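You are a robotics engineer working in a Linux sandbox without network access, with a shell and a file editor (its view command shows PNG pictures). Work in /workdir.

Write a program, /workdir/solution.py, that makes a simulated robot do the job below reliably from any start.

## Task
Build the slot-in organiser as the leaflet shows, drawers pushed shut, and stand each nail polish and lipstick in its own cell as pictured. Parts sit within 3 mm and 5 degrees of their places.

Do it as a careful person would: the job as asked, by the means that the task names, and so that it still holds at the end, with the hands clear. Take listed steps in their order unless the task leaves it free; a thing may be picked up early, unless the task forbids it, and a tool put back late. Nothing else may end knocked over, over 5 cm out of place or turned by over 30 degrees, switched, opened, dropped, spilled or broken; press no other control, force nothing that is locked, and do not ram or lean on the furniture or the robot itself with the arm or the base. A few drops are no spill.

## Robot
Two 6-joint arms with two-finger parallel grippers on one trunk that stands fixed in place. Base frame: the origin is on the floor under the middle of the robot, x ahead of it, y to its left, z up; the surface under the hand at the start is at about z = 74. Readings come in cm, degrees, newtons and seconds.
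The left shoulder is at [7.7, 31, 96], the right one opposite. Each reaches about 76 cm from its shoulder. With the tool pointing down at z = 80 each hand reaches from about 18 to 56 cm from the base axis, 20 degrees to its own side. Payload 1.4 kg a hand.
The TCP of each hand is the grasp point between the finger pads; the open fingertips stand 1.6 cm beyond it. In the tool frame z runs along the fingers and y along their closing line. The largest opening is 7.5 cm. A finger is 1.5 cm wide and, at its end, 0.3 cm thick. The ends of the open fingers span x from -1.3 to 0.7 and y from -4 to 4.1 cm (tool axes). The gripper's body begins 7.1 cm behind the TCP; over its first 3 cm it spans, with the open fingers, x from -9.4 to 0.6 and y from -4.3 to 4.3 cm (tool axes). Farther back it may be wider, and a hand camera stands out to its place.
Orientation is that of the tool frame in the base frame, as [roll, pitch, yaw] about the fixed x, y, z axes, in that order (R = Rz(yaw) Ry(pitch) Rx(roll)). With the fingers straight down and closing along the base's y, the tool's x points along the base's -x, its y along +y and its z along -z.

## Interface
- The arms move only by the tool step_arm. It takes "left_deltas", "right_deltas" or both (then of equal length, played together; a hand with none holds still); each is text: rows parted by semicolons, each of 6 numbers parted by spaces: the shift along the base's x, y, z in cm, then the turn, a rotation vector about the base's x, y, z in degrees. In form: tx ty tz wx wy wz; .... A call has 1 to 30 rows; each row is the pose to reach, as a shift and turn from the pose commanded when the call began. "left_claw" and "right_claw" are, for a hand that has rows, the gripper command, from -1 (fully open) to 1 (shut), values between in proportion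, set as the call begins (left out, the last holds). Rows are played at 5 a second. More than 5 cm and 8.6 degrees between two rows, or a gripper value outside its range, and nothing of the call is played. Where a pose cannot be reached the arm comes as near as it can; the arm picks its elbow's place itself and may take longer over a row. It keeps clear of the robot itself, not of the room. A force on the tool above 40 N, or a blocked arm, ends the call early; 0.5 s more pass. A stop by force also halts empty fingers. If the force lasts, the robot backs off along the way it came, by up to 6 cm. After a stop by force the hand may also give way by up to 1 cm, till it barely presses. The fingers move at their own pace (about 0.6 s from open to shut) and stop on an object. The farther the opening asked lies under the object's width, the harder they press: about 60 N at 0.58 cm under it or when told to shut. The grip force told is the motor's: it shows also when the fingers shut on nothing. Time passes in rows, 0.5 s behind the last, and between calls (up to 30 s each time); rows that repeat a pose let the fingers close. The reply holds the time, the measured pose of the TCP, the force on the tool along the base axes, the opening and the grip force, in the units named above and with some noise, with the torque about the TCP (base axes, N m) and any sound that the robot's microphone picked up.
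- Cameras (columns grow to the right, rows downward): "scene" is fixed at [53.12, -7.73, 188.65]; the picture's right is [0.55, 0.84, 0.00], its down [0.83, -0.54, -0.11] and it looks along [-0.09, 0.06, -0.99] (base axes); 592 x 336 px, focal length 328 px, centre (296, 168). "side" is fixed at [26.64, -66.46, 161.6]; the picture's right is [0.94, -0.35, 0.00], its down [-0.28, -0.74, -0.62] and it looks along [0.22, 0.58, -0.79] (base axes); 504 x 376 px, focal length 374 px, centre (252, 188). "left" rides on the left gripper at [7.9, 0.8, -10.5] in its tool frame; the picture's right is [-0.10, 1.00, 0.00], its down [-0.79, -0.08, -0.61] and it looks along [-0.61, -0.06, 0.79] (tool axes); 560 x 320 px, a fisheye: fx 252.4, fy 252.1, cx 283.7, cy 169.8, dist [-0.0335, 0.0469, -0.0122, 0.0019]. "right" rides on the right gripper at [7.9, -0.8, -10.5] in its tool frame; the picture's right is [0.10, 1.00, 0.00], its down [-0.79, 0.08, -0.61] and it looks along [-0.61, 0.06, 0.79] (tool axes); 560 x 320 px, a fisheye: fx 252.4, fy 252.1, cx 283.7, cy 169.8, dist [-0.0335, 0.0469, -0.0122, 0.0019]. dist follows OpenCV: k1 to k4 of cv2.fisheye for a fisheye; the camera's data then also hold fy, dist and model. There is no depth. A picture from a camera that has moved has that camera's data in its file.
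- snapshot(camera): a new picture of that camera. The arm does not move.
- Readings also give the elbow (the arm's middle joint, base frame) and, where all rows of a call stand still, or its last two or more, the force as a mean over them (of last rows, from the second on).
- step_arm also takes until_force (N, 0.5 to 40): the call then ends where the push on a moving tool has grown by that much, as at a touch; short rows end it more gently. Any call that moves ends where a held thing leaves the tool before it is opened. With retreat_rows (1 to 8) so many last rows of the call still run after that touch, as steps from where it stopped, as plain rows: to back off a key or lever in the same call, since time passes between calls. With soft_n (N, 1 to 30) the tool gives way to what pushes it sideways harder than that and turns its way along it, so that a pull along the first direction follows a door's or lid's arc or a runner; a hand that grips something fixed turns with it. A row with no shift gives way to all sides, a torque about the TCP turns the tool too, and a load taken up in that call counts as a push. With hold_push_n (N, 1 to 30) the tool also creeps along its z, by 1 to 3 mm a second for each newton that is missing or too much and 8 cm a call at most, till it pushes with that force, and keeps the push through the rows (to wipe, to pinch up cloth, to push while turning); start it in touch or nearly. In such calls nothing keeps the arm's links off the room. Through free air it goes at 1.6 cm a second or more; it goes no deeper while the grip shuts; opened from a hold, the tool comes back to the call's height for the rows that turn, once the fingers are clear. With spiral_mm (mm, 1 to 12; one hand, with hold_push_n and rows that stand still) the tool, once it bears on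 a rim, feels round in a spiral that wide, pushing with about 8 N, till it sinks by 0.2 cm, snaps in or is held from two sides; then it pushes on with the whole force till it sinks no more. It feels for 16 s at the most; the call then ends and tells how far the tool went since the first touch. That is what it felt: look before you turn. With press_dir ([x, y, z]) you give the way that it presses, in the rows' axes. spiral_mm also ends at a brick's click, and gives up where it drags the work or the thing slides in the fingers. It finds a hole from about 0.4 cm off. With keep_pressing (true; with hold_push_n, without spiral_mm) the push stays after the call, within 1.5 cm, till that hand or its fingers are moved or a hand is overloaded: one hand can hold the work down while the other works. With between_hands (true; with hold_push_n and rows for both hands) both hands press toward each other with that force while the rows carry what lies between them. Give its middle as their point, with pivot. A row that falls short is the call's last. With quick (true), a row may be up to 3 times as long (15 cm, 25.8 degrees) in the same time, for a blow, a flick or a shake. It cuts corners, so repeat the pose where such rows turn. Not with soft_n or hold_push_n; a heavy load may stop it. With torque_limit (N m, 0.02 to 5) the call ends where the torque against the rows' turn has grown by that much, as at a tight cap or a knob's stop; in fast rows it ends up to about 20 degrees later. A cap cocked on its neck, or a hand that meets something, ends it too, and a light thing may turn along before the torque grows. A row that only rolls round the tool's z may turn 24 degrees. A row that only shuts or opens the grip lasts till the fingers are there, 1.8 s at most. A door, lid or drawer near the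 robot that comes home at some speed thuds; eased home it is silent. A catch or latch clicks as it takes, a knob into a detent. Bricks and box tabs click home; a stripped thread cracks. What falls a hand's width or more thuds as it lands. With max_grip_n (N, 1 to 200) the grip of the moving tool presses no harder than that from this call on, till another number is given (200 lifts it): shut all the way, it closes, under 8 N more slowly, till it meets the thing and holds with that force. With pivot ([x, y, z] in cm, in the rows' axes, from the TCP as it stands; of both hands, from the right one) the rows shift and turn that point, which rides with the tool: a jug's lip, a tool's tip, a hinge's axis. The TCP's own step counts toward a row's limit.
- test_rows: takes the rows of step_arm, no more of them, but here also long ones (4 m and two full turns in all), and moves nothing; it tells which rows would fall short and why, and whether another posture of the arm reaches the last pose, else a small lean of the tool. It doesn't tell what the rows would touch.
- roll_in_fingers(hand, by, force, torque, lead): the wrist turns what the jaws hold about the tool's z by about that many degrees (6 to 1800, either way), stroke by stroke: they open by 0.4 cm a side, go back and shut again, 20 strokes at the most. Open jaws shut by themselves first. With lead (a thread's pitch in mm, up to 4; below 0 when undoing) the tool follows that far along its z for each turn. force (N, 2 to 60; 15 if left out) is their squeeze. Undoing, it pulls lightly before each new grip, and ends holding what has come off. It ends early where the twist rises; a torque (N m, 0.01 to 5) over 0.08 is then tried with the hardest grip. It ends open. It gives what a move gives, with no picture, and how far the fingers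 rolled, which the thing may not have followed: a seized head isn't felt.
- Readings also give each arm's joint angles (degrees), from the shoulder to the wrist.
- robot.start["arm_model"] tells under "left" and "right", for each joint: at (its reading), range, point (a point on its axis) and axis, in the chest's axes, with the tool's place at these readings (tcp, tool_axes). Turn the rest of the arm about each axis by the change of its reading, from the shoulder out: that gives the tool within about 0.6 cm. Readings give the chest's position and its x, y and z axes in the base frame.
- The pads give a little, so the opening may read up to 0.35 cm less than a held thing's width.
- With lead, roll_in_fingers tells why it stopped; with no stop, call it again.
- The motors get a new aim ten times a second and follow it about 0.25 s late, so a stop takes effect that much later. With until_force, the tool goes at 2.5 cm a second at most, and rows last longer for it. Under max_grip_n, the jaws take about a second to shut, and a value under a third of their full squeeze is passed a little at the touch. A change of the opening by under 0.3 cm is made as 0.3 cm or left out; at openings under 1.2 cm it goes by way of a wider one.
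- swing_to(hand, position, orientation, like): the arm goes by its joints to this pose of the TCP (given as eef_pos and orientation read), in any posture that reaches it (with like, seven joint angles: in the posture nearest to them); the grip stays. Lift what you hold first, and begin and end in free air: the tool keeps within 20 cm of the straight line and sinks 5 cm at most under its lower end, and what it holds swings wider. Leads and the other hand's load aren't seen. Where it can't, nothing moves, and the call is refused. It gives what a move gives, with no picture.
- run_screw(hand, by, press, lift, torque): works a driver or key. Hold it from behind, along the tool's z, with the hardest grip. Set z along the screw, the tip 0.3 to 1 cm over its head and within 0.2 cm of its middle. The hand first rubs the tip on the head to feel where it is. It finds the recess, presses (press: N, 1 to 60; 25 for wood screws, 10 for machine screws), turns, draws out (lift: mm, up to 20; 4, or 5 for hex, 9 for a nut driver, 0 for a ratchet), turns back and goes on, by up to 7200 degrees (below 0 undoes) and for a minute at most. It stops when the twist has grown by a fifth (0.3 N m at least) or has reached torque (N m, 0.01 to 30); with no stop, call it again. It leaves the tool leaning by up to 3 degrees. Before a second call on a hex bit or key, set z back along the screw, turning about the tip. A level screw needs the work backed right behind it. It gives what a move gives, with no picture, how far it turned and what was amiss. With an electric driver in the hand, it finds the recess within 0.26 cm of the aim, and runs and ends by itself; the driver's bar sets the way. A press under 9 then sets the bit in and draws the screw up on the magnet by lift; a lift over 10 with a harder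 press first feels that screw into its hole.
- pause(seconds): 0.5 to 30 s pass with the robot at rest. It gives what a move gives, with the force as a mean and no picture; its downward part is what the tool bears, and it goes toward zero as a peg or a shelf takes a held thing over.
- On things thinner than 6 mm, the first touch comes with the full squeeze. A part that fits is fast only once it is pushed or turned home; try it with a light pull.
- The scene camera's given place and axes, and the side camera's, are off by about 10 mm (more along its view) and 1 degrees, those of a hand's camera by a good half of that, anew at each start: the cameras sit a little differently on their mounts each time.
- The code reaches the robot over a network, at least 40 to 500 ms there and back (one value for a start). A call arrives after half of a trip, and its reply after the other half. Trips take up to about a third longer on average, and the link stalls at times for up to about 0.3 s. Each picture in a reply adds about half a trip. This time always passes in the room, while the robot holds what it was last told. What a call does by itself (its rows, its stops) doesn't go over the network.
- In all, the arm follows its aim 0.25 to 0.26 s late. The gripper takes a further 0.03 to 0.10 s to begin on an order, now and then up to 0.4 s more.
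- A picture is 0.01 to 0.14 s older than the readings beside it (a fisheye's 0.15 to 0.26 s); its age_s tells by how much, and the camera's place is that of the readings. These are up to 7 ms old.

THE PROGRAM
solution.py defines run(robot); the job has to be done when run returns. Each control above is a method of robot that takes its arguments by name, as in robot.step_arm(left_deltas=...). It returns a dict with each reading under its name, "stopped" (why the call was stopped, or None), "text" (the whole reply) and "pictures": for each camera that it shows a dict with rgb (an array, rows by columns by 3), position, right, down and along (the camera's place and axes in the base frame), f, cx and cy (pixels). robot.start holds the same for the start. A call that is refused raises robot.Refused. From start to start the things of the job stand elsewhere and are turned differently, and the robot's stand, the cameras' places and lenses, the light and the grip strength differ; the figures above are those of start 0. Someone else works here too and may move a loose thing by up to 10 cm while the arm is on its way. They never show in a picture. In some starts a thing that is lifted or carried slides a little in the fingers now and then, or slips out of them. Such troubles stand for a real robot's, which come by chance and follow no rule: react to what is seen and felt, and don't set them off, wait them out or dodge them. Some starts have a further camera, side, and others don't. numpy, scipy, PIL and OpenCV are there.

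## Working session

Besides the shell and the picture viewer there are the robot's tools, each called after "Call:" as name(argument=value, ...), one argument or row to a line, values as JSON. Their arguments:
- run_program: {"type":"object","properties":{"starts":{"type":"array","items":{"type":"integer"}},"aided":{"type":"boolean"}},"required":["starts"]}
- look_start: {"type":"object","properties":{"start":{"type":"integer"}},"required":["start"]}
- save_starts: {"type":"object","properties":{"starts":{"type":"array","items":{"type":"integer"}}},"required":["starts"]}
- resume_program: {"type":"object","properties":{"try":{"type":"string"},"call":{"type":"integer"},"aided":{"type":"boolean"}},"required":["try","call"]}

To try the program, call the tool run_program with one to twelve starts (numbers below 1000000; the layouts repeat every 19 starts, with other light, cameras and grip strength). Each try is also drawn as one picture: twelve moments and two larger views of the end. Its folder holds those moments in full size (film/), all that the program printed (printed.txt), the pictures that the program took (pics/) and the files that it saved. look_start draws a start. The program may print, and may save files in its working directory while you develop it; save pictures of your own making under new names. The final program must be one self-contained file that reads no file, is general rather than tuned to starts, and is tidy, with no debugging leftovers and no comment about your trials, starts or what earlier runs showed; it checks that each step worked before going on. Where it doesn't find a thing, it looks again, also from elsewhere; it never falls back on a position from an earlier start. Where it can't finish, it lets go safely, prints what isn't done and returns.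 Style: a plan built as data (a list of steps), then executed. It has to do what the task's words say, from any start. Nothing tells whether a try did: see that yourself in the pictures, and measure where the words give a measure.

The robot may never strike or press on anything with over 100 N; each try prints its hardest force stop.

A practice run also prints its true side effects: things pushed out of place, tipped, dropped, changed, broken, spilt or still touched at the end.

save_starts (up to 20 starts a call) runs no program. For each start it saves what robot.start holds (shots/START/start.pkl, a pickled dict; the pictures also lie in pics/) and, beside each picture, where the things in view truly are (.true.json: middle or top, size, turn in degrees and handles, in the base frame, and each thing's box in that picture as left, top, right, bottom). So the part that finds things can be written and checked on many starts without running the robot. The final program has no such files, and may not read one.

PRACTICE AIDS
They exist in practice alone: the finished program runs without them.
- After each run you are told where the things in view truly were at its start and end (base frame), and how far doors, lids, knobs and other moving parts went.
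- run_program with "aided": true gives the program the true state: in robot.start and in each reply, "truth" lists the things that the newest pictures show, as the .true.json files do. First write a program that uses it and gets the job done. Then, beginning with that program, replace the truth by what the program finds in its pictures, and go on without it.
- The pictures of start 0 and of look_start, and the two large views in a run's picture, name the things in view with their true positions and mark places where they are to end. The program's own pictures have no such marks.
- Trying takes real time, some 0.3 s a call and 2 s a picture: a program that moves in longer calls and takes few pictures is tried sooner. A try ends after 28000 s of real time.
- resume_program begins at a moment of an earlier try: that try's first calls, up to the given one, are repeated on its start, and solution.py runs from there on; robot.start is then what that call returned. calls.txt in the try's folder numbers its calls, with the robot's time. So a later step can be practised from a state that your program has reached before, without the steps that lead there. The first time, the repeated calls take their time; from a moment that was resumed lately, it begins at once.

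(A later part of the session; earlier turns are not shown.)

```bash
cd /workdir && cat src/65_find.py src/70_grasp.py
```

```text
# ----------------------------------------------------------------------------------------------
# Finding things in a whole picture
# ----------------------------------------------------------------------------------------------

WORK_AREA = box(20, 85, -80, 70, 0, 0)[:, :2]
TABLE_COLOUR = np.array([138.0, 150.0, 147.0], np.float32)


def table_tint(picture):
    """How the table's colour in a picture differs from its true one; nothing if little of the table shows."""
    spots = apply(inv(picture.T), list(itertools.product(range(38, 80), range(-70, 70), [TABLE])))
    pixels = picture.project(spots)
    colours = picture.colours(pixels[picture.inside(pixels) & (spots[:, 2] > 1)])
    colours = colours[(colours.max(1) > 80) & (colours[:, 0] < 1.15 * colours[:, 1])]
    if len(colours) < 500:
        return []
    usual = np.median(colours, 0)
    for _ in range(6):
        ratio = np.log((colours + 1) / (usual + 1))
        level = ratio.mean(1)
        weight = np.exp(-((ratio - level[:, None]) ** 2).sum(1) / 0.06**2 - (level / 0.35) ** 2) + 1e-9
        usual = weight @ colours / weight.sum()
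    return [(usual / TABLE_COLOUR).astype(np.float32)]


def disc(radius):
    return cv2.getStructuringElement(cv2.MORPH_ELLIPSE, (2 * radius + 1,) * 2)


class Search:
    """One picture taken from a known place, and the parts of it that are hidden or already accounted for."""

    def __init__(self, world, picture, T):
        self.world, self.picture, self.T, self.back = world, picture, T, inv(T)
        self.view = Body(picture, Node(T))
        self.pixels = np.stack(np.meshgrid(*map(np.arange, picture.size)), -1)
        ground = self.ground(self.pixels, TABLE + 2)[..., :2]
        self.area = picture.inside(self.pixels, 1) & ((ground > WORK_AREA[0]) & (ground < WORK_AREA[1])).all(-1)
        self.screens = [Body(Gripper(arm.opening), Node(arm.T)) for arm in world.arms]
        self.hidden, self.taken = ~picture.inside(self.pixels, 1), np.zeros(self.area.shape, bool)
        for arm, screen in zip(world.arms, self.screens):
            for lump in screen.what.lumps:
                self.hidden |= self.mask(apply(arm.T, lump.points), 2)
            for ball in arm.balls(arm.T, arm.opening):
                if ball[3] > 2 and np.linalg.norm(ball[:3] - T[:3, 3]) > 18:
                    self.hidden |= self.mask(ball[:3] + 0.75 * ball[3] * corners(box(-1, 1, -1, 1, -1, 1)))

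    def ground(self, pixels, height):
        """Where the rays of pixels meet a level plane."""
        rays = self.picture.rays(pixels) @ self.T[:3, :3].T
        return self.T[:3, 3] + rays * (height - self.T[2, 3]) / np.minimum(rays[..., 2:], -0.05)

    def figure(self, points):
        """The outline, in pixels, of the convex body round points of the room."""
        P = apply(self.back, points)
        if self.picture.fisheye:
            P = ((P[:, None] + P) / 2).reshape(-1, 3)
        P = P[P[:, 2] > 0.5]
        return cv2.convexHull(self.picture.project(P).astype(np.float32))[:, 0] if len(P) > 2 else None

    def mask(self, points, wider=0):
        mask, figure = np.zeros(self.area.shape, np.uint8), self.figure(points)
        if figure is not None:
            cv2.fillConvexPoly(mask, np.rint(np.clip(figure, -3000, 3000)).astype(np.int32), 1)
        return cv2.dilate(mask, disc(wider)) > 0

    def claim(self, thing):
        points = thing.shape.skin if isinstance(thing.shape, Round) else corners(thing.shape.hull)
        if thing in self.world.fixtures:
            points = (thing.shape.skin - thing.middle) * (0.8, 0.8, 0.6) + thing.middle
            points = points[ConvexHull(points).vertices]
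        self.taken |= self.mask(apply(thing.T, points), 1)

    def from_above(self, image, height):
        """An image of the picture laid out on a level plane: one cell for each centimetre of x and y."""
        spots = np.stack(np.meshgrid(np.arange(100), np.arange(200) - 100, [height], indexing="ij"), -1)[:, :, 0]
        P = apply(self.back, spots)
        pixels = self.picture.project(P)
        shown = self.picture.inside(pixels, 1) & (P[..., 2] > 1)
        return np.uint8(shown & (self.picture.colours(pixels, np.float32(image * ~self.hidden)) > 0.5))

    def table(self):
        """The cells of the table that show bare."""
        bare = cv2.morphologyEx(self.from_above(likeness("table", self.picture.rgb), TABLE), cv2.MORPH_OPEN, disc(1))
        patches, count = ndimage.label(bare)
        large = 1 + np.flatnonzero(ndimage.sum(bare, patches, range(1, count + 1)) > 150)
        return np.argwhere(np.isin(patches, large)) - (0, 100)

    def fixtures(self):
        """Boxes round the large pale things on the table."""
        rgb = self.picture.rgb
        pale = (rgb.max(-1) > 100) & (likeness("table", rgb) < 0.3) & (likeness("wood", rgb) < 0.6) & ~self.taken
        cells = self.from_above(pale & (likeness("rose", rgb) < 0.5), TABLE + 3)
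        cells *= self.world.on_table(np.moveaxis(np.indices(cells.shape), 0, -1) - (0, 100)) > 2
        cells = cv2.morphologyEx(cv2.morphologyEx(cells, cv2.MORPH_OPEN, disc(1)), cv2.MORPH_CLOSE, disc(2))
        found = []
        for outline in cv2.findContours(cells, cv2.RETR_EXTERNAL, cv2.CHAIN_APPROX_SIMPLE)[0]:
            if np.prod(cv2.minAreaRect(outline)[1]) > 480:
                filled = np.argwhere(cv2.fillConvexPoly(np.zeros_like(cells), cv2.convexHull(outline), 1)) - (0, 100)
                strips = [filled[filled[:, 0] // 3 == row] for row in np.unique(filled[:, 0] // 3)]
                boxes = [np.c_[[strip.min(0) - 0.5, strip.max(0) + 0.5], [0, 11]] for strip in strips]
                found.append(Thing("fixture", Solid("white", boxes, spacing=9)))
                found[-1].put(None, shift(z=TABLE), np.zeros(6))
        return found

    def guesses(self, thing, stances):
        """Poses at which the thing's figure fills a patch of its colour, the best first, with their merits."""
        unknown = self.hidden | self.taken
        like = seeds = np.float32(likeness(thing.shape.material, self.picture.rgb) * ~unknown)
        if thing.shape.material == "dark":
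            like = np.float32((1 - likeness("table", self.picture.rgb)) * ~unknown)
        inner = np.where(unknown, np.float32(0.4), like)
        patches, _ = ndimage.label(ndimage.binary_dilation((seeds > 0.5) & self.area))
        found = []
        for index, place in enumerate(ndimage.find_objects(patches), 1):
            patch = self.pixels[place][(patches[place] == index) & (seeds[place] > 0.5)]
            for stance, yaws in stances:
                found += self._laid(thing, stance, yaws, patch, inner, like)
        return sorted(found, key=lambda guess: -guess[0])

    def _laid(self, thing, stance, yaws, patch, inner, like):
        middle = apply(stance, thing.shape.skin.mean(0))
        centre = self.ground(patch.mean(0), TABLE + middle[2])
        rim = max(2, round(0.8 * self.picture.f[0] / np.linalg.norm(centre - self.T[:3, 3])))
        found = []
        for yaw in yaws:
            T = flat(*centre, yaw) @ pose(-middle) @ stance
            figure = self.figure(apply(T, thing.shape.skin))
            if figure is None or not 0.15 < len(patch) / (cv2.contourArea(figure) + 1) < 8:
                continue
            corner = np.floor(figure.min(0)).astype(int) - rim
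            size = np.ceil(figure.max(0)).astype(int) + rim + 1 - corner
            stencil = np.zeros(size[::-1], np.uint8)
            cv2.fillConvexPoly(stencil, np.rint((figure - corner) * 16).astype(np.int32), 1, shift=4)
            ring = cv2.dilate(stencil, disc(rim)) - stencil
            play = np.abs(np.ptp(patch, axis=0) - np.ptp(figure, axis=0)).astype(int) // 2 + 2 * rim + size // 6
            merit = 0
            for image, kernel, sign in ((inner, cv2.erode(stencil, np.ones((2, 2))), 1), (like, ring, -1)):
                window = cv2.warpAffine(image, np.c_[np.eye(2), play - corner], tuple((size + 2 * play).tolist()))
                merit += sign * cv2.matchTemplate(window, np.float32(kernel / max(1, kernel.sum())), cv2.TM_CCORR)
            _, best, _, at = cv2.minMaxLoc(merit)
            found.append((best, pose(self.ground(patch.mean(0) + at - play, centre[2]) - centre) @ T))
        return found

    def fitted(self, thing, T):
        """A resting pose drawn onto the picture's edges, and the share of its edges that the picture bears out."""
        if thing.shape.material != "dark":
            middle = apply(T, thing.middle)
            rise = self.world.floor(middle) - TABLE
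            T = pose((middle - self.T[:3, 3]) * rise / (middle[2] - self.T[2, 3])) @ T
        node, fit = Node(T), Fit()
        fit.tie(node, None, T, [0.6, 0.6, 0.02, 0.1, 0.1, 5], pose(thing.middle, T[:3, :3].T))
        fit.see(self.view, [Body(thing.shape, node)], self.screens)
        fit.sweep(8, 300).refine()
        return node.T, fit.support()[0]

    def find(self, thing, stances, near=None, within=1e3):
        """The best pose for a thing with its merit (2 at best), or None."""
        tried = []
        for merit, T in self.guesses(thing, stances):
            if merit < 0.3 or len(tried) > 3 + 16 * thing.upset:
                break
            close = near is None or np.linalg.norm(apply(T, thing.middle)[:2] - near[:2]) < within
            if close and all(max(apart(T, U) / np.array([2, 25])) > 1 for _, U, _ in tried):
                fitted, support = self.fitted(thing, T)
                tried.append((merit + support, T, fitted))
        return max(tried, key=lambda each: each[0])[::2] if tried else None

    def share(self, material, thing):
        """Where the pixels of a material lie that show on a tray, in the tray's axes."""
        shown = self.mask(apply(thing.T, thing.shape.skin)) & ~self.hidden & (likeness(material, self.picture.rgb) > 0.5)
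        return apply(inv(thing.T), self.ground(self.pixels[shown], TABLE + 3))

    def sample(self, thing, T, points):
        """The colours at points of a thing that stands at T, or None if they are mostly out of sight."""
        P = apply(self.back @ T, points)
        pixels = self.picture.project(P)
        shown = self.picture.inside(pixels) & (P[:, 2] > 1) & ~thing.shape.hides(apply(inv(T), self.T[:3, 3]), points)
        shown &= self.picture.colours(pixels, np.float32(self.hidden)) < 0.1
        for other in self.world.near(T[:3, 3]):
            if other is not thing:
                shown &= ~other.shape.hides(apply(inv(other.T), self.T[:3, 3]), apply(inv(other.T) @ T, points))
        return self.picture.colours(pixels[shown]) if shown.mean() > 0.3 else None

    def facing(self, thing, T):
        """How well the picture agrees that a thing faces as it does at T, by its knob, label, groove or band; 0 if
        these are out of sight."""
        along = np.linspace(-1, 1, 20)[:, None] * (1, 0, 0)
        if isinstance(thing.shape, Round):
            side = 1.12 * unit(apply(inv(T), self.T[:3, 3]) * (1, 1, 0))
            mark, plain = (side + (z + 0.7 * along[:, :1]) * UP for z in (BAND, thing.shape.hull[1, 2] - BAND))
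        elif thing.shape is DRAWER:
            mark, plain = 0.4 * along + (0, -4.5, 2.92), 0.5 * along + 2.2 * np.sign(along) + (0, -4.5, 2.92)
        elif thing.shape is DECK:
            mark, plain = 2.6 * along + (0, -4.72, 2.3), 1.5 * along + 5.5 * np.sign(along) + (0, -4.72, 2.3)
        else:
            mark, plain = (8 * along + (0, y, BASE_TOP + 0.02) for y in (GROOVE_Y, GROOVE_Y + 1.2))
        mark, plain = self.sample(thing, T, mark), self.sample(thing, T, plain)
        if mark is None or plain is None:
            return 0.0
        if isinstance(thing.shape, Round):
            return (np.ptp(mark, axis=0).sum() - np.ptp(plain, axis=0).sum()) / plain.mean(0).sum()
        if thing.shape is DRAWER:
            return likeness("wood", mark).mean() - likeness("wood", plain).mean() - 0.2
        return 0.85 - np.median(mark[:, 0]) / np.median(plain[:, 0])


# ----------------------------------------------------------------------------------------------
# Ways to hold each kind of part
# ----------------------------------------------------------------------------------------------


def grasp(point, yaw=0.0, lean=0.0, slant=0.0):
    """The tool's pose with the fingertips at a point. At yaw 0 the fingers close along y; they lean in the plane
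    of their pads and slant out of it."""
    return pose(point) @ turn(z=yaw) @ turn(x=slant) @ turn(y=lean) @ DOWN @ shift(z=-TIP)


class Grasps:
    """The grasps of one kind of part. Each spot is (point, yaw, cost); turns are those that leave the part alike.
    Fingers that slant turn the part as they shut, which may press its far edge down by no more than the dip.
    `place` gives the fingertips' point for a spot's point and a lean."""

    def __init__(self, shape, spots, width, opening, slant=0, turns=(0,), ease=1.0, dip=np.inf,
                 leans=range(-40, 41, 5), place=lambda point, lean: point):
        self.width, self.opening = width, opening
        bulk = hand_balls(opening)[hand_balls(opening)[:, 3] > 1]
        rows = [(place(point, lean), yaw + flip, lean, cost + (lean / 18) ** 2)
                for point, yaw, cost in spots for flip in (0, 180)[:1 + (len(turns) < 3)] for lean in leans]
        rows = [row for row in rows if gaps_to_boxes(moved(grasp(*row[:3]), bulk), np.eye(4), shape.boxes).min() > 0.6]
        slants = np.linspace(-slant, slant, 9 if slant else 1)
        self.points, self.costs = np.array([row[0] for row in rows]), np.array([row[3] for row in rows])
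        self.held = np.array([grasp(*row[:3]) for row in rows])
        self.taken = np.array([[grasp(*row[:3], angle) for angle in slants] for row in rows])
        fingers = hand_balls(opening)[hand_balls(opening)[:, 3] < 1]
        gaps = [[gaps_to_boxes(moved(T, fingers), np.eye(4), shape.boxes).min() for T in row] for row in self.taken]
        dips = np.array([[-apply(T @ inv(held), corners(shape.hull))[:, 2].min() for T in row]
                         for held, row in zip(self.held, self.taken)])
        self.slant_costs = np.where(dips > dip, np.inf, (slants / 7) ** 2 / ease + 6 * ramp(np.array(gaps), 0.1, -0.4))
        self.turns = np.array([turn(z=angle) for angle in turns])


def along_top(xs, z):
    return [((x, 0, z), 0, 0.15 * abs(x)) for x in xs]


def on_axis(*heights):
    return [((0, 0, z), 0, 0) for z in heights]


def grounded(point, lean):
    """The fingertips stand on the point with their lowest corner."""
    return point + 0.65 * abs(math.sin(lean * RAD)) * UP


def beyond_axis(point, lean):
    """The fingertips reach a little beyond the axis of a bottle that lies."""
    return np.add(point, (-math.copysign(0.4, lean), 0, 0))


# The base is held by the lip outside a groove, with one finger in that groove.
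LIPS = [((x, 5.04, GROOVE_FLOOR), 0, 0.1 * abs(x)) for x in (-6, 0, 6)]
LIPS += [((x, y, GROOVE_FLOOR), 90, 0.6) for x in (-10.24, 10.24) for y in (-2.5, 1)]
BOTH_WAYS, ALL_ROUND = (0, 180), range(0, 360, 15)
BOTTLES = [(SHAPES[name], on_axis(5.8), on_axis(6.0), 1.48, 3.6) for name in POLISHES]
BOTTLES += [(SHAPES[name], on_axis(5.2), on_axis(4.8, 2.0), 2.2, 4.0) for name in LIPSTICKS]
GRASPS = {
    BACK: Grasps(BACK, along_top((-6, -3, 0, 3, 6), 4.0), 0.6, 3.0, 12, BOTH_WAYS),
    SIDE: Grasps(SIDE, along_top((-2.5, 0, 1.2), 4.0), 0.6, 3.0, 12),
    LONG: Grasps(LONG, along_top((-6.5, -2.2, 2.2, 6.5), 1.8), 0.4, 2.5, 12, BOTH_WAYS),
    SHORT: Grasps(SHORT, along_top((-2.1, 2.1), 1.9), 0.4, 2.5, 12, BOTH_WAYS),
    DECK: Grasps(DECK, [((x, -4.3, 1.7), 0, 0.4 * abs(x)) for x in (-2.2, 0, 2.2)], 0.8, 3.2, 36, ease=6, dip=1.7),
    DRAWER: Grasps(DRAWER, [((0, -3.17, 3.15), 0, 0)], 0.3, 2.8, 24, ease=3, dip=1.7),
    BASE: Grasps(BASE, LIPS, 1.6, 2.4, 8, place=grounded),
    RACK: Grasps(RACK, [((0, RAILS["middle divider"][2], TRAY_FLOOR), 0, 0)], 1.4, 3.0, 16),
    **{shape: Grasps(shape, spots, width, opening, 0, ALL_ROUND) for shape, spots, _, width, opening in BOTTLES}}
LYING_GRASPS = {shape: Grasps(shape, spots, width, opening, 0, ALL_ROUND, place=beyond_axis,
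                              leans=[side * lean for side in (-1, 1) for lean in (50, 55, 60, 75, 90, 105, 120)])
                for shape, _, spots, width, opening in BOTTLES}

# How far a planned pose keeps from the limits of reach: if there is a choice, as a rule, and at a pinch.
AMPLE, SPARE, BARELY = 2.2, 0.7, 0.1

# A way to carry a part: the arm, the grasp, and the part's turn and the slant as it is taken and its turn as it is set.
Hold = collections.namedtuple("Hold", "cost arm index take slant give")


def strain(arm, poses, lift=0.0, margin=SPARE):
    """How much it costs an arm to be at true poses, and above them by a lift; infinite where it cannot."""
    slack = arm.slack(arm.reading(poses))
    if lift:
        slack = np.minimum(slack, arm.slack(arm.reading(shift(z=lift) @ poses)))
    lowest = (poses[..., 2, :3] @ BULK[:, :3].T - BULK[:, 3]).min(-1) + poses[..., 2, 3]
    return np.where((slack > margin) & (lowest > TABLE), 2.0 / np.maximum(slack - margin + SPARE, SPARE) ** 2, np.inf)


def taking(arm, ways, T, margin=SPARE):
    """The costs of taking a part that stands at one pose or many, by turn, grasp and slant."""
    poses = T[..., None, None, None, :, :] @ (ways.turns[:, None, None] @ ways.taken)
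    return 2 * strain(arm, poses, 2, min(margin, 2.0)) + ways.slant_costs


def giving(arm, ways, frames, courses, margin=SPARE):
    """The costs of bringing a part along the easiest of some courses (lists of offsets from one frame or many), by
    turn and grasp."""
    frames, held = frames[..., None, None, :, :], ways.turns[:, None] @ ways.held
    costs = [np.max([strain(arm, frames @ (at @ held), 0, margin) for at in course], 0) for course in courses]
    return 4 * np.min(costs, 0)


def shyness(thing, grips):
    """A cost for grips that are like those with which a thing was missed."""
    return sum(5 * ramp(np.einsum("...ij,ij->...", grips[..., :3, :3], grip[:3, :3]), 2.85, 3) for grip in thing.missed)


def crowding(world, costs, poses, opening, but):
    """Adds to finite costs for a hand that comes close to other things; infinite where it touches them."""
    costs, finite = costs.copy(), np.isfinite(costs)
    if finite.any():
        balls = hand_balls(opening)
        fingers, bulk = (world.room(poses[finite], balls[(balls[:, 3] > 1.5) == big], but) for big in (False, True))
        gap = np.minimum(fingers, bulk)
        costs[finite] += np.where(gap > 0.1, 0.8 / np.maximum(gap, 0.1) + 5 * ramp(bulk, 1.8, 0), np.inf)
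    return costs


def choose(world, thing, frame, courses, but=(), margin=SPARE):
    """The best way to carry a thing from where it stands along a course in a frame, or None."""
    ways, holds, but = thing.ways, [], [thing, *but]
    grips = ways.turns[:, None, None] @ ways.taken
    for arm in world.arms:
        take = taking(arm, ways, thing.T, margin) + shyness(thing, grips)
        give = giving(arm, ways, frame, courses, margin)
        rough = take.min((0, 2)) + give.min(0) + ways.costs
        idle = np.argsort(rough)[min(40, np.isfinite(rough).sum()):]
        take[:, idle], give[:, idle] = np.inf, np.inf
        for back in (0, 4):
            take = crowding(world, take, thing.T @ grips @ shift(z=-back), ways.opening, but)
        for at in (courses[0][0], courses[0][-1]):
            give = crowding(world, give, frame @ at @ ways.turns[:, None] @ ways.held, ways.width + 1.2, but)
        total = take.min((0, 2)) + give.min(0) + ways.costs
        index = np.argmin(total)
        turned, slant = np.unravel_index(np.argmin(take[:, index]), take[:, index].shape)
        holds.append(Hold(total[index], arm, index, ways.turns[turned], slant, ways.turns[np.argmin(give[:, index])]))
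    best = min(holds, key=lambda hold: hold.cost)
    return best if np.isfinite(best.cost) else None
```

```bash
cd /workdir && cat src/72_motion.py src/75_survey.py src/80_strokes.py
```

```text
# ----------------------------------------------------------------------------------------------
# Ways through the room, and places to look from
# ----------------------------------------------------------------------------------------------

LIFTS = sorted(itertools.product((0, 4, 8, 13, 19), repeat=2), key=sum)
ARMS_APART, CLEARANCE = 7.5, 3.0
ASTRAY = np.array([(2.3 * math.cos(angle), 2.3 * math.sin(angle), 0, 0) for angle in np.arange(8) * math.pi / 4])
AIMS = np.array([turn(z=bearing) @ turn(y=tilt) @ turn(z=roll) @ DOWN for bearing in range(0, 360, 20)
                 for tilt in (10, 25, 40, 55, 70, 82) for roll in range(0, 360, 30)])


class NoWay(Failed):
    """A move that was not begun, for want of a clear way."""


def by_joints(arm, waypoints):
    """True poses, a few degrees of the joints apart, through some waypoints."""
    joints = [np.clip(arm.solve(arm.reading(T))[0], *LIMITS.T) for T in waypoints]
    poses = []
    for a, b in zip(joints, joints[1:]):
        count = math.ceil(np.abs((b - a) / (3, 3, 3, 5, 5, 8)).max() - 1e-3)
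        poses += [arm.true(arm.links(q)[0]) for q in np.linspace(a, b, count + 1)[1:]]
    return poses or [waypoints[-1]]


def between_arms(world, arm, poses):
    """The gap to the other arm at each pose."""
    other = world.other(arm)
    balls = other.laden(other.T)
    return np.array([gaps_to_balls(arm.laden(T), balls).min() for T in poses])


def detours(arm, start, goal):
    """Waypoints to try between two poses: lifts first, then the tucked posture, then ways round at random."""
    def beside(T, way):
        return arm.within_reach(pose(way) @ T) if np.any(way) else T

    for up, down in LIFTS:
        yield [beside(start, up * UP), beside(goal, down * UP)]
    tucked = np.r_[arm.solve(arm.aim)[0][0] / 2 + arm.solve(goal)[0][0] / 2, REST[1:]]
    for lift in (0, 5, 12):
        yield [beside(start, lift * UP), arm.true(arm.links(tucked)[0]), beside(goal, lift * UP)]
    for first, second in np.random.default_rng(0).normal(5 * UP, 7, (50, 2, 3)):
        yield [beside(start, first), beside(goal, second * (0.5, 0.5, 1))]


def route(world, arm, goal, alone):
    """The lowest way to a pose that keeps well clear of everything, or else the clearest; None if all touch."""
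    def gaps(poses):
        gap = world.gaps(np.vstack([arm.laden(T) for T in poses])).reshape(len(poses), -1).min(1)
        return gap if alone else np.minimum(gap, between_arms(world, arm, poses) - ARMS_APART + CLEARANCE)

    start, best = arm.true(arm.aim), (-np.inf, None)
    ends = gaps([start, goal])
    for count, way in enumerate(detours(arm, start, goal)):
        if best[0] > 0 or best[1] and count > len(LIFTS) + 2:
            break
        poses = by_joints(arm, [start, *way, goal])
        gone = cdist([T[:3, 3] for T in poses], [start[:3, 3], goal[:3, 3]])
        gap, wanted = gaps(poses), np.minimum(CLEARANCE, (ends + 0.3 * gone).min(1)) - 0.25
        if (gap > np.minimum(0.4, wanted)).all() and (gap - wanted).min() > best[0]:
            best = ((gap - wanted).min(), poses)
    return best[1]


def travel(world, arm, goal):
    """Takes a hand to a pose by a clear way; an empty other hand makes room."""
    other = world.other(arm)
    poses = route(world, arm, goal, alone=not other.holds and not resting(other))
    if not poses:
        raise NoWay(f"no clear way for the {arm.name} hand")
    make_room(world, arm, poses)
    arm.trim *= 0.5
    world.glide(arm, poses, 3.0, 7.0, learning=0)


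def approach(world, arm, T):
    """Takes a hand towards a pose. After a long way without a look it stops as far above it as it takes to be off
    sideways without touching anything."""
    def safe(stage):
        return world.gaps_to_things((arm.laden(stage) + ASTRAY[:, None]).reshape(-1, 4)).min() > 0.3

    stages = [arm.within_reach(shift(z=lift) @ T) for lift in (0, 2, 4, 6, 8, 10)]
    far = apart(arm.true(arm.seen_at), T)
    stages = filter(safe, stages) if far[0] > 10 or far[1] > 25 else iter(stages)
    travel(world, arm, next(stages, arm.within_reach(T)))


def resting(arm):
    return np.abs(arm.joints - REST).max() < 5


def rest(world, arm):
    if not resting(arm):
        poses = route(world, arm, arm.true(arm.links(REST)[0]), alone=False)
        if not poses:
            raise NoWay(f"no clear way back for the {arm.name} hand")
        world.move(arm, poses, 3.0, 7.0, rest=2)


def make_room(world, arm, poses):
    """Sends the other hand to its rest if it is close to where this one is going to work."""
    if not world.other(arm).holds and between_arms(world, arm, poses).min() < ARMS_APART + 1:
        rest(world, world.other(arm))


def vantages(world, arm, points, far=24.0, height=50.0, across=None, spare=()):
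    """Poses, with their costs, from which a hand's camera sees points from about this far and this many degrees
    above, if it can along a level direction, and that leave room for the other hand at some spare poses."""
    target, other, hand = points.mean(0), world.other(arm), hand_balls(OPEN)
    poses = np.vstack([pose(target) @ AIMS @ shift(0.45 * d - 7.9, 0, 10.5 - 0.89 * d)
                       for d in far + np.array([-3, 2, 8, 15])])
    sight, joints = target - (poses @ arm.mount)[:, :3, 3], arm.solve(poses)[0]
    distance = np.linalg.norm(sight, axis=1)
    costs = strain(arm, poses) + np.abs(distance - far) / 6 + np.abs(joints[:, 5] - arm.joints[5]) / 200
    costs += ((np.arcsin(-sight[:, 2] / distance) / RAD - height) / 20) ** 2 + np.maximum(joints[:, 0] - 45, 0) / 10
    if across is not None:
        costs += 2.5 * (1 - np.abs(unit(sight[:, :2]) @ unit(across[:2])))
    screens = [(thing.shape, thing.T) for thing in world.near(target, 10)]
    order, busy, found = np.argsort(costs)[:np.isfinite(costs).sum()], np.zeros((0, 4)), []
    if other.holds or len(spare):
        screens.append((Gripper(other.opening), other.T))
        busy = np.vstack([other.laden(T) for T in [other.T, *spare]])
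        for ball in hand[hand[:, 3] > 2]:
            spots = np.c_[poses[order, :3, :3] @ ball[:3] + poses[order, :3, 3], np.full(len(order), ball[3])]
            order = order[gaps_to_balls(spots, busy) > ARMS_APART + 0.5]
    for k in order[:400][world.room(poses[order[:400]], hand) > 3]:
        if len(found) < 60 and not (len(busy) and gaps_to_balls(arm.balls(poses[k], OPEN), busy).min() < ARMS_APART + 0.5):
            eye = (poses[k] @ arm.mount)[:3, 3]
            hidden = np.any([shape.hides(apply(inv(T), eye), apply(inv(T), points)) for shape, T in screens], 0)
            found.append((costs[k] + 5 * np.mean(hidden), arm, poses[k]))
    return found


def look_from(world, arms, points, **wishes):
    """Takes the hand that does it best to a place from which it sees points."""
    places, tried = [place for arm in arms for place in vantages(world, arm, points, **wishes)], []
    for _, arm, T in sorted(places, key=lambda place: place[0]):
        if len(tried) < 6 and all(apart(T, U)[0] > 6 for U in tried):
            tried.append(T)
            try:
                travel(world, arm, T)
            except (NoWay, Blocked):
                continue
            if not arm.holds:
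                world.grip(arm, OPEN)
            return arm
    raise NoWay("there is no place to look from")


# ----------------------------------------------------------------------------------------------
# Finding the things
# ----------------------------------------------------------------------------------------------

FOUND = 1.0


def stances(thing):
    """The ways in which a thing may rest, each with the yaws at which its outline differs."""
    if isinstance(thing.shape, Round):
        return [(np.eye(4), [0])] + [(lying(thing), range(0, 360, 15))] * thing.upset
    return [(np.eye(4), range(0, 90 if thing.shape is DRAWER else 180, 10))]


def lying(thing):
    """The pose of a bottle on its side, with its middle over the origin."""
    return shift(-thing.middle[2], 0, thing.shape.hull[1, 0]) @ turn(y=90)


def top_points(thing):
    points = apply(thing.T, corners(thing.shape.hull) * (1.02, 1.02, 1.05))
    return points[np.argsort(points[:, 2])[4:]]


def searching(world, picture, T, but=()):
    """A search in which the things already known are accounted for."""
    search = Search(world, picture, T)
    for thing in world.known() + world.fixtures:
        if thing.shape not in (TRAY, RACK) and not any(thing is other or thing.rides_on(other) for other in but):
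            search.claim(thing)
    return search


def pick_out(search, thing, least=FOUND, **where):
    """Looks for a thing in a picture, and takes over its pose if it shows well enough."""
    merit, T = search.find(thing, stances(thing), **where) or (0, None)
    if merit > least:
        thing.put(None, T, ROUGH)
        search.claim(thing)
    return merit > least


def alike(thing, T):
    """The poses at which a thing has the same outline as at T."""
    middle, steps = ((0, 0.79, 0), 90) if thing.shape is DRAWER else (thing.middle, 360 if thing.name in POLISHES else 180)
    return [about(apply(T, middle), angle * UP) @ T for angle in range(0, 360, steps)]


def read_scene(world):
    """Finds the table, the trays, what else stands there and the parts in the fixed camera's picture."""
    picture = world.picture("scene", balance=True)
    search, rack, tray = Search(world, picture, picture.T), world["rack"], world["tray"]
    cells = search.table()
    world.top, world.left.wall = ConvexHull(cells).equations, float(cells[:, 1].max())
    world.right.wall = world.left.wall - TABLE_LENGTH
    if not (pick_out(search, rack, 0.6) and pick_out(search, tray, 0.6)):
        raise Failed("the trays are not to be seen")
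    if len(search.share("wood", rack)) > len(search.share("wood", tray)):
        rack.at, tray.at = tray.at, rack.at
    if np.sum(search.share("white", rack)[:, 1]) < 0:
        rack.at = rack.at @ turn(z=180)
    for name, (_, x, y) in RAILS.items():
        world[name].put(rack, shift(x, y, TRAY_FLOOR), RAILED)
    world.fixtures = search.fixtures()
    search = searching(world, picture, picture.T, but=[world[name] for name in RAILS])
    pick_out(search, world["deck"], near=tray.centre, within=20)
    for thing in world.things.values():
        if thing.at is None:
            pick_out(search, thing)


def inspect(world, thing, height=52):
    """Looks at a thing whose place is roughly known with a hand's camera, and finds where and which way round it
    stands. Gives the search in that picture, or None if the thing does not show there."""
    far, before = 22 + 0.4 * np.ptp(thing.shape.hull, axis=0).max(), thing.at
    arm = look_from(world, [arm for arm in world.arms if not arm.holds], top_points(thing), far=far, height=height,
                    across=thing.T[:3, 1] if thing.shape is DECK else None)
    picture = world.hand_picture(arm, balance=True)
    riders = [other for other in world.known() if other.rides_on(thing)]
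    search = Search(world, picture, arm.T @ arm.mount)
    for other in world.known():
        if other is not thing and other.shape is thing.shape:
            search.claim(other)
    figure = Thing(thing.name, BUILT) if world["deck"].on is thing else thing
    found, sights = search.find(figure, stances(thing), near=thing.centre, within=14), []
    for T in [before] + [min(alike(thing, T), key=lambda each: apart(each, before)[1]) for T in (found or ())[1:]]:
        thing.put(None, T, ROUGH)
        sight = sighting(world, {arm: picture}, [thing] + riders)
        sights.append((sight.merit(), T, sight))
    _, T, sight = max(sights, key=lambda each: each[0])
    thing.put(None, T, ROUGH)
    if thing.shape in (BASE, DECK, DRAWER) and not riders or thing.toppled and thing.name in LIPSTICKS:
        search, poses = Search(world, picture, sight.views[arm].T), alike(thing, sight.nodes[thing].T)
        marks = np.array([search.facing(thing, T) for T in poses])
        if marks.max() < 0.08 and np.sort(marks)[-2] > -0.08:
            thing.put(None, before, ROUGH)
            return None
        sight.nodes[thing].T = poses[np.argmax(marks)]
        thing.put(None, sight.nodes[thing].T, ROUGH)
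    earlier = min(alike(thing, before), key=lambda each: apart(each, thing.at)[1])
    if (np.array(apart(earlier, thing.at)) < (5, 10)).all():
        thing.put(None, earlier, ROUGH / (1, 1, 1, 1, 1, 4))
    if not sight.settle().settle().adopt().sure(thing):
        thing.put(None, before, ROUGH)
        return None
    return searching(world, picture, arm.T @ arm.mount)


def searches(world, thing):
    """Searches for a thing: in the fixed camera's picture, then with the hands all over the table."""
    free = [arm for arm in world.arms if not arm.holds]
    for arm in free:
        rest(world, arm)
    picture = world.picture("scene")
    yield searching(world, picture, pose(world.scene_shift) @ picture.T, but=[thing])
    spots = np.array([(x, y, TABLE + 2) for x in (36, 56) for y in range(-60, 61, 20)])
    for spot in sorted(spots, key=lambda each: 0 if thing.at is None else np.linalg.norm(each - thing.centre)):
        try:
            arm = look_from(world, free, spot + corners(box(-8, 8, -8, 8, 0, 0)), far=32, height=60)
        except NoWay:
            continue
        picture = world.hand_picture(arm)
        sighting(world, {arm: picture}, world.near(spot, 8)).adopt()
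        yield searching(world, picture, arm.T @ arm.mount, but=[thing])


def locate(world, thing):
    """Finds a loose thing: near where it is taken to be, or else anywhere. Gives the search that showed it."""
    for height in (52, 35, 70) if thing.at is not None else ():
        search = inspect(world, thing, height)
        if search:
            return search
    for search in searches(world, thing):
        search = pick_out(search, thing) and (inspect(world, thing) or inspect(world, thing, 35))
        if search:
            return search
    raise Failed(f"the {thing.name} is nowhere to be seen")


def survey(world):
    """Sets up the cameras and finds every part."""
    for arm in world.arms:
        if not world.calibrate(arm, [(arm.lens, arm.opening)]):
            world.calibrate(arm, [(world.picture(arm.name), arm.opening)])
        world.move(arm, by_joints(arm, [arm.T, arm.links(REST)[0]]), 3.0, 7.0)
    read_scene(world)
    seen, shifts = [], []
    for thing in map(world.things.get, ["rack", "deck", "base"] + DRAWERS):
        before = None if thing in seen or thing.at is None else thing.centre
        search = locate(world, thing)
        seen.append(thing)
        if before is not None:
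            shifts.append((thing.centre - before + world.scene_shift) * (1, 1, 0))
        change, world.scene_shift = np.median(shifts, 0) - world.scene_shift, np.median(shifts, 0)
        world.top[:, 2] -= world.top[:, :2] @ change[:2]
        for arm in world.arms:
            arm.wall += change[1]
        for other in world.known() + world.fixtures:
            if other not in seen and other.on is None:
                other.at = pose(change) @ other.at
        for other in world.things.values():
            if other.at is None and pick_out(search, other):
                seen.append(other)
    for thing in world.things.values():
        if thing.at is None:
            locate(world, thing)
    world.rack_home = world["rack"].T


# ----------------------------------------------------------------------------------------------
# How each part is worked into its place. Poses, pushes (N) and spots are in the axes of that place.
# ----------------------------------------------------------------------------------------------

# The part goes to a pose and pushes there at one of its spots, while it is shaken by so much along and about its
# axes; afterwards that spot has to lie under a height. The first stroke of each list is in free air and is lined up
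# by sight.
Stroke = collections.namedtuple("Stroke", "at push spot rows shake under",
                                defaults=((0, 0, 0), (0, 0, 0), 5, (0, 0, 0, 0, 0, 0), np.inf))


def back_panel_strokes(end, face):
    """A lower corner finds the groove, slides to its end, and the rest of the edge follows it down."""
    corner = np.array([10.1 * end, 0.3 * face, 0])
    tilted, pitched = about(corner, (-6 * face, 4 * end, 0)), about(corner, (0, 4 * end, 0))
    return [Stroke(shift(-0.45 * end, -0.3 * face, 1.5) @ tilted),
            Stroke(shift(-0.45 * end, -0.3 * face, 0.7) @ tilted, (0, 0, -1.2), corner),
            Stroke(shift(-0.45 * end, 0.15 * face, 0.4) @ tilted, (0, 0.8 * face, -1.2), corner, 8),
            Stroke(shift(-0.2 * end, 0, 0.1) @ pitched, (0.8 * end, 0, -1.2), corner, 6, under=0.55),
            Stroke(shift(0.1 * end, 0, 0) @ about(corner, (0, 2.6 * end, 0)), (1.0 * end, 0, -1.5), corner, 6),
            Stroke(shift(0.1 * end, 0, 0), (1.0 * end, 0, -3), (0, 0, 0), 12, (0, 0, 0, 2, 0, 1)),
            Stroke(np.eye(4), (0, 0, -5), (0, 0, 0), 10, (0.1, 0, 0, 1, 0, 0.5))]


def side_panel_strokes(end, face):
    """The panel's body finds the back panel's slot, sinks to its floor, and slides forward till its own slot drops
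    over the back panel."""
    joint = np.array([GROOVE_Y - SIDE_Y, 0, 0])
    edge = np.array([2.6, 0.3 * face, 0])
    rolled, pitched = about(edge, (-6 * face, 0, 0)), about(joint, (0, 8, 0))
    return [Stroke(shift(1.0, -0.3 * face, 6.7) @ rolled),
            Stroke(shift(1.0, -0.3 * face, 6.0) @ rolled, (0, 0, -1.0), edge),
            Stroke(shift(1.0, 0.15 * face, 5.8) @ rolled, (0, 1.2 * face, -1.0), edge, 8),
            Stroke(shift(1.0, 0, 5.3), (0, 0, -1.0), edge, 10, (0, 0.15, 0, 1.5, 0, 1), under=5.7),
            Stroke(shift(0.9, 0, 2.9) @ pitched, (0, 0, -0.8), joint, 8, under=3.4),
            Stroke(shift(-0.35, 0, 2.8) @ pitched, (-0.8, 0, -0.8), joint, 14),
            Stroke(shift(0, 0, 2.3), (0, 0, -1.0), joint, 14, (0.1, 0.15, 0, 1.5, 0, 0), under=2.7),
            Stroke(shift(0, 0, 0.7), (0, 0, -1.2), (0, 0, 0), 10, (0, 0, 0, 1, 1, 0), under=1.3),
            Stroke(np.eye(4), (0, 0, -1.2), (0, 0, 0), 24, (0.15, 0, 0, 1, 1, 2.5)),
            Stroke(np.eye(4), (0, 0, -5), (0, 0, 0), 8, (0, 0, 0, 0.7, 0.7, 0.5))]


def deck_strokes(end, face):
    """The front tips of the side panels find their grooves one after the other, and the grooves' ends; then the
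    deck comes down on the back panel."""
    tip, front = np.array([GROOVE_X * end, -4.4, 0]), np.array([0, -4.4, 0])
    tilted, pitched = about(tip, (4, 4 * end, 0)), about(front, (4, 0, 0))
    return [Stroke(shift(0.3 * end, -0.5, 1.3) @ tilted),
            Stroke(shift(0.3 * end, -0.5, 0.45) @ tilted, (0, 0, -1.2), tip),
            Stroke(shift(-0.25 * end, -0.5, 0.3) @ tilted, (-1.2 * end, 0, -1.2), tip, 10),
            Stroke(shift(0, -0.5, 0.15) @ pitched, (0, 0, -1.5), front, 20, (0.2, 0, 0, 0, 0, 0)),
            Stroke(shift(0, 0.1, 0.1) @ pitched, (0, 1.2, -1.2), front, 10),
            Stroke(np.eye(4), (0, 0.5, -2), (0, 2, 0), 24, (0, 0.2, 0, 0, 0, 0.7)),
            Stroke(np.eye(4), (0, 0, -5), (0, 1, 0), 10, (0.1, 0.1, 0, 1, 0.7, 0.4))]


def long_divider_strokes(end, face):
    """One end dips into the well and finds its notch from inside; then the other end is shaken into its own."""
    tip = np.array([8.85 * end, 0, 0])
    pitched = about(tip, (0, 6 * end, 0))
    return [Stroke(shift(-0.8 * end, 0, 3.0) @ pitched),
            Stroke(shift(-0.8 * end, 0, 1.4) @ pitched),
            Stroke(shift(0.05 * end, 0, 1.4) @ pitched, (1.2 * end, 0, 0), tip + UP, 20, (0, 0.3, 0, 0, 0, 0)),
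            Stroke(shift(0.05 * end, 0, 1.4), (1.5 * end, 0, -1), tip, 24, (0, 0, 0, 0, 0, 2)),
            Stroke(np.eye(4), (0, 0, -1.5), (0, 0, 0), 10, (0, 0, 0, 2, 1, 0.5)),
            Stroke(np.eye(4), (0, 0, -5), (0, 0, 0), 6)]


def short_divider_strokes(end, face):
    """The divider's body finds the long divider's slot; one end dips and finds its notch, and the other follows."""
    edge, tip = np.array([0.9 * end, 0.2 * face, 0]), np.array([4.15 * end, 0, 0])
    rolled, pitched = about(edge, (-7 * face, 0, 0)), about(edge, (0, 8 * end, 0))
    return [Stroke(shift(-0.9 * end, -0.2 * face, 3.7) @ rolled),
            Stroke(shift(-0.9 * end, -0.2 * face, 2.9) @ rolled, (0, 0, -1.2), edge),
            Stroke(shift(-0.9 * end, 0.15 * face, 2.7) @ rolled, (0, 1.2 * face, -1.2), edge, 8),
            Stroke(shift(-0.9 * end, 0, 2.1) @ pitched, (0, 0, -1.2), edge, 10, (0, 0.15, 0, 1.5, 0, 1), under=2.7),
            Stroke(shift(0, 0, 2.1) @ pitched, (1.2 * end, 0, 0), tip + UP, 20, (0, 0, 0, 0, 0, 3)),
            Stroke(shift(0, 0, 1.3), (1.0 * end, 0, -1.2), (0, 0, 0), 14, (0, 0, 0, 1.5, 0, 1.5)),
            Stroke(shift(0, 0, 0.5), (0, 0, -1.2), (0, 0, 0), 16, (0.2, 0, 0, 1.5, 1.5, 0)),
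            Stroke(np.eye(4), (0, 0, -5), (0, 0, 0), 8, (0, 0, 0, 1, 1, 1))]


def drawer_strokes(end, face):
    """The drawer's rear edge is set on the base's lip under the deck; one corner leads into the bay and finds its
    side; then the drawer slides in as far as the fingers allow."""
    heel, corner = np.array([0, 4.9, 0]), np.array([4.1 * end, 4.9, 0])
    raised, askew = about(heel, (9, 0, 0)), about(corner, (0, 0, 5 * end))
    return [Stroke(shift(0, -11, 0.6)),
            Stroke(shift(-0.35 * end, -8.55, 0.6) @ raised, (0, 0.2, 0), heel, 10),
            Stroke(shift(-0.35 * end, -8.5, 0.05) @ raised, (0, 0.3, -0.6), heel),
            Stroke(shift(-0.35 * end, -8.3, -0.05) @ askew, (0, 0.2, -0.6), heel, 6),
            Stroke(shift(-0.35 * end, -7.65, -0.05) @ askew, (0, 0.3, -0.5), heel),
            Stroke(shift(0.15 * end, -7.65, -0.05) @ askew, (0.8 * end, 0.2, -0.5), corner, 6),
            Stroke(shift(0.1 * end, -7.3, -0.05), (0.6 * end, 0.5, -0.5), heel, 14, (0.2, 0, 0, 0, 0, 0)),
            Stroke(shift(0, -6.0, 0), (0, 0.5, -0.3), heel, 10, (0.15, 0, 0, 0, 0, 1)),
            Stroke(shift(0, -3.2, 0), (0, 0.5, 0), heel, 12, (0, 0, 0, 0, 0, 1))]


def bottle_strokes(end, face):
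    return [Stroke(shift(z=3.8)), Stroke(shift(z=0.7), rows=7), Stroke(np.eye(4), (0, 0, -1.3), rows=7)]


STROKES = {BACK: back_panel_strokes, SIDE: side_panel_strokes, DECK: deck_strokes, LONG: long_divider_strokes,
           SHORT: short_divider_strokes, DRAWER: drawer_strokes,
           **{SHAPES[name]: bottle_strokes for name in POLISHES + LIPSTICKS}}


def variants(shape):
    """The lists of strokes for a part, with either end and either face leading."""
    ends = (1, -1) if isinstance(shape, Solid) else (1,)
    faces = (1,) if shape in (DECK, LONG, DRAWER) else ends
    return [STROKES[shape](end, face) for end in ends for face in faces]


def courses(shape):
    return [[stroke.at for stroke in strokes] for strokes in variants(shape)]


def stations(shape):
    """A rough course: where a part is, untilted, at the first and at the last of its strokes."""
    strokes = STROKES[shape](0, 0)
    return [[pose(strokes[0].at[:3, 3]), strokes[-1].at]]


def place_on_base(name):
    parent, at = PLACES[name]
    return at if parent == "base" else place_on_base(parent) @ at
```

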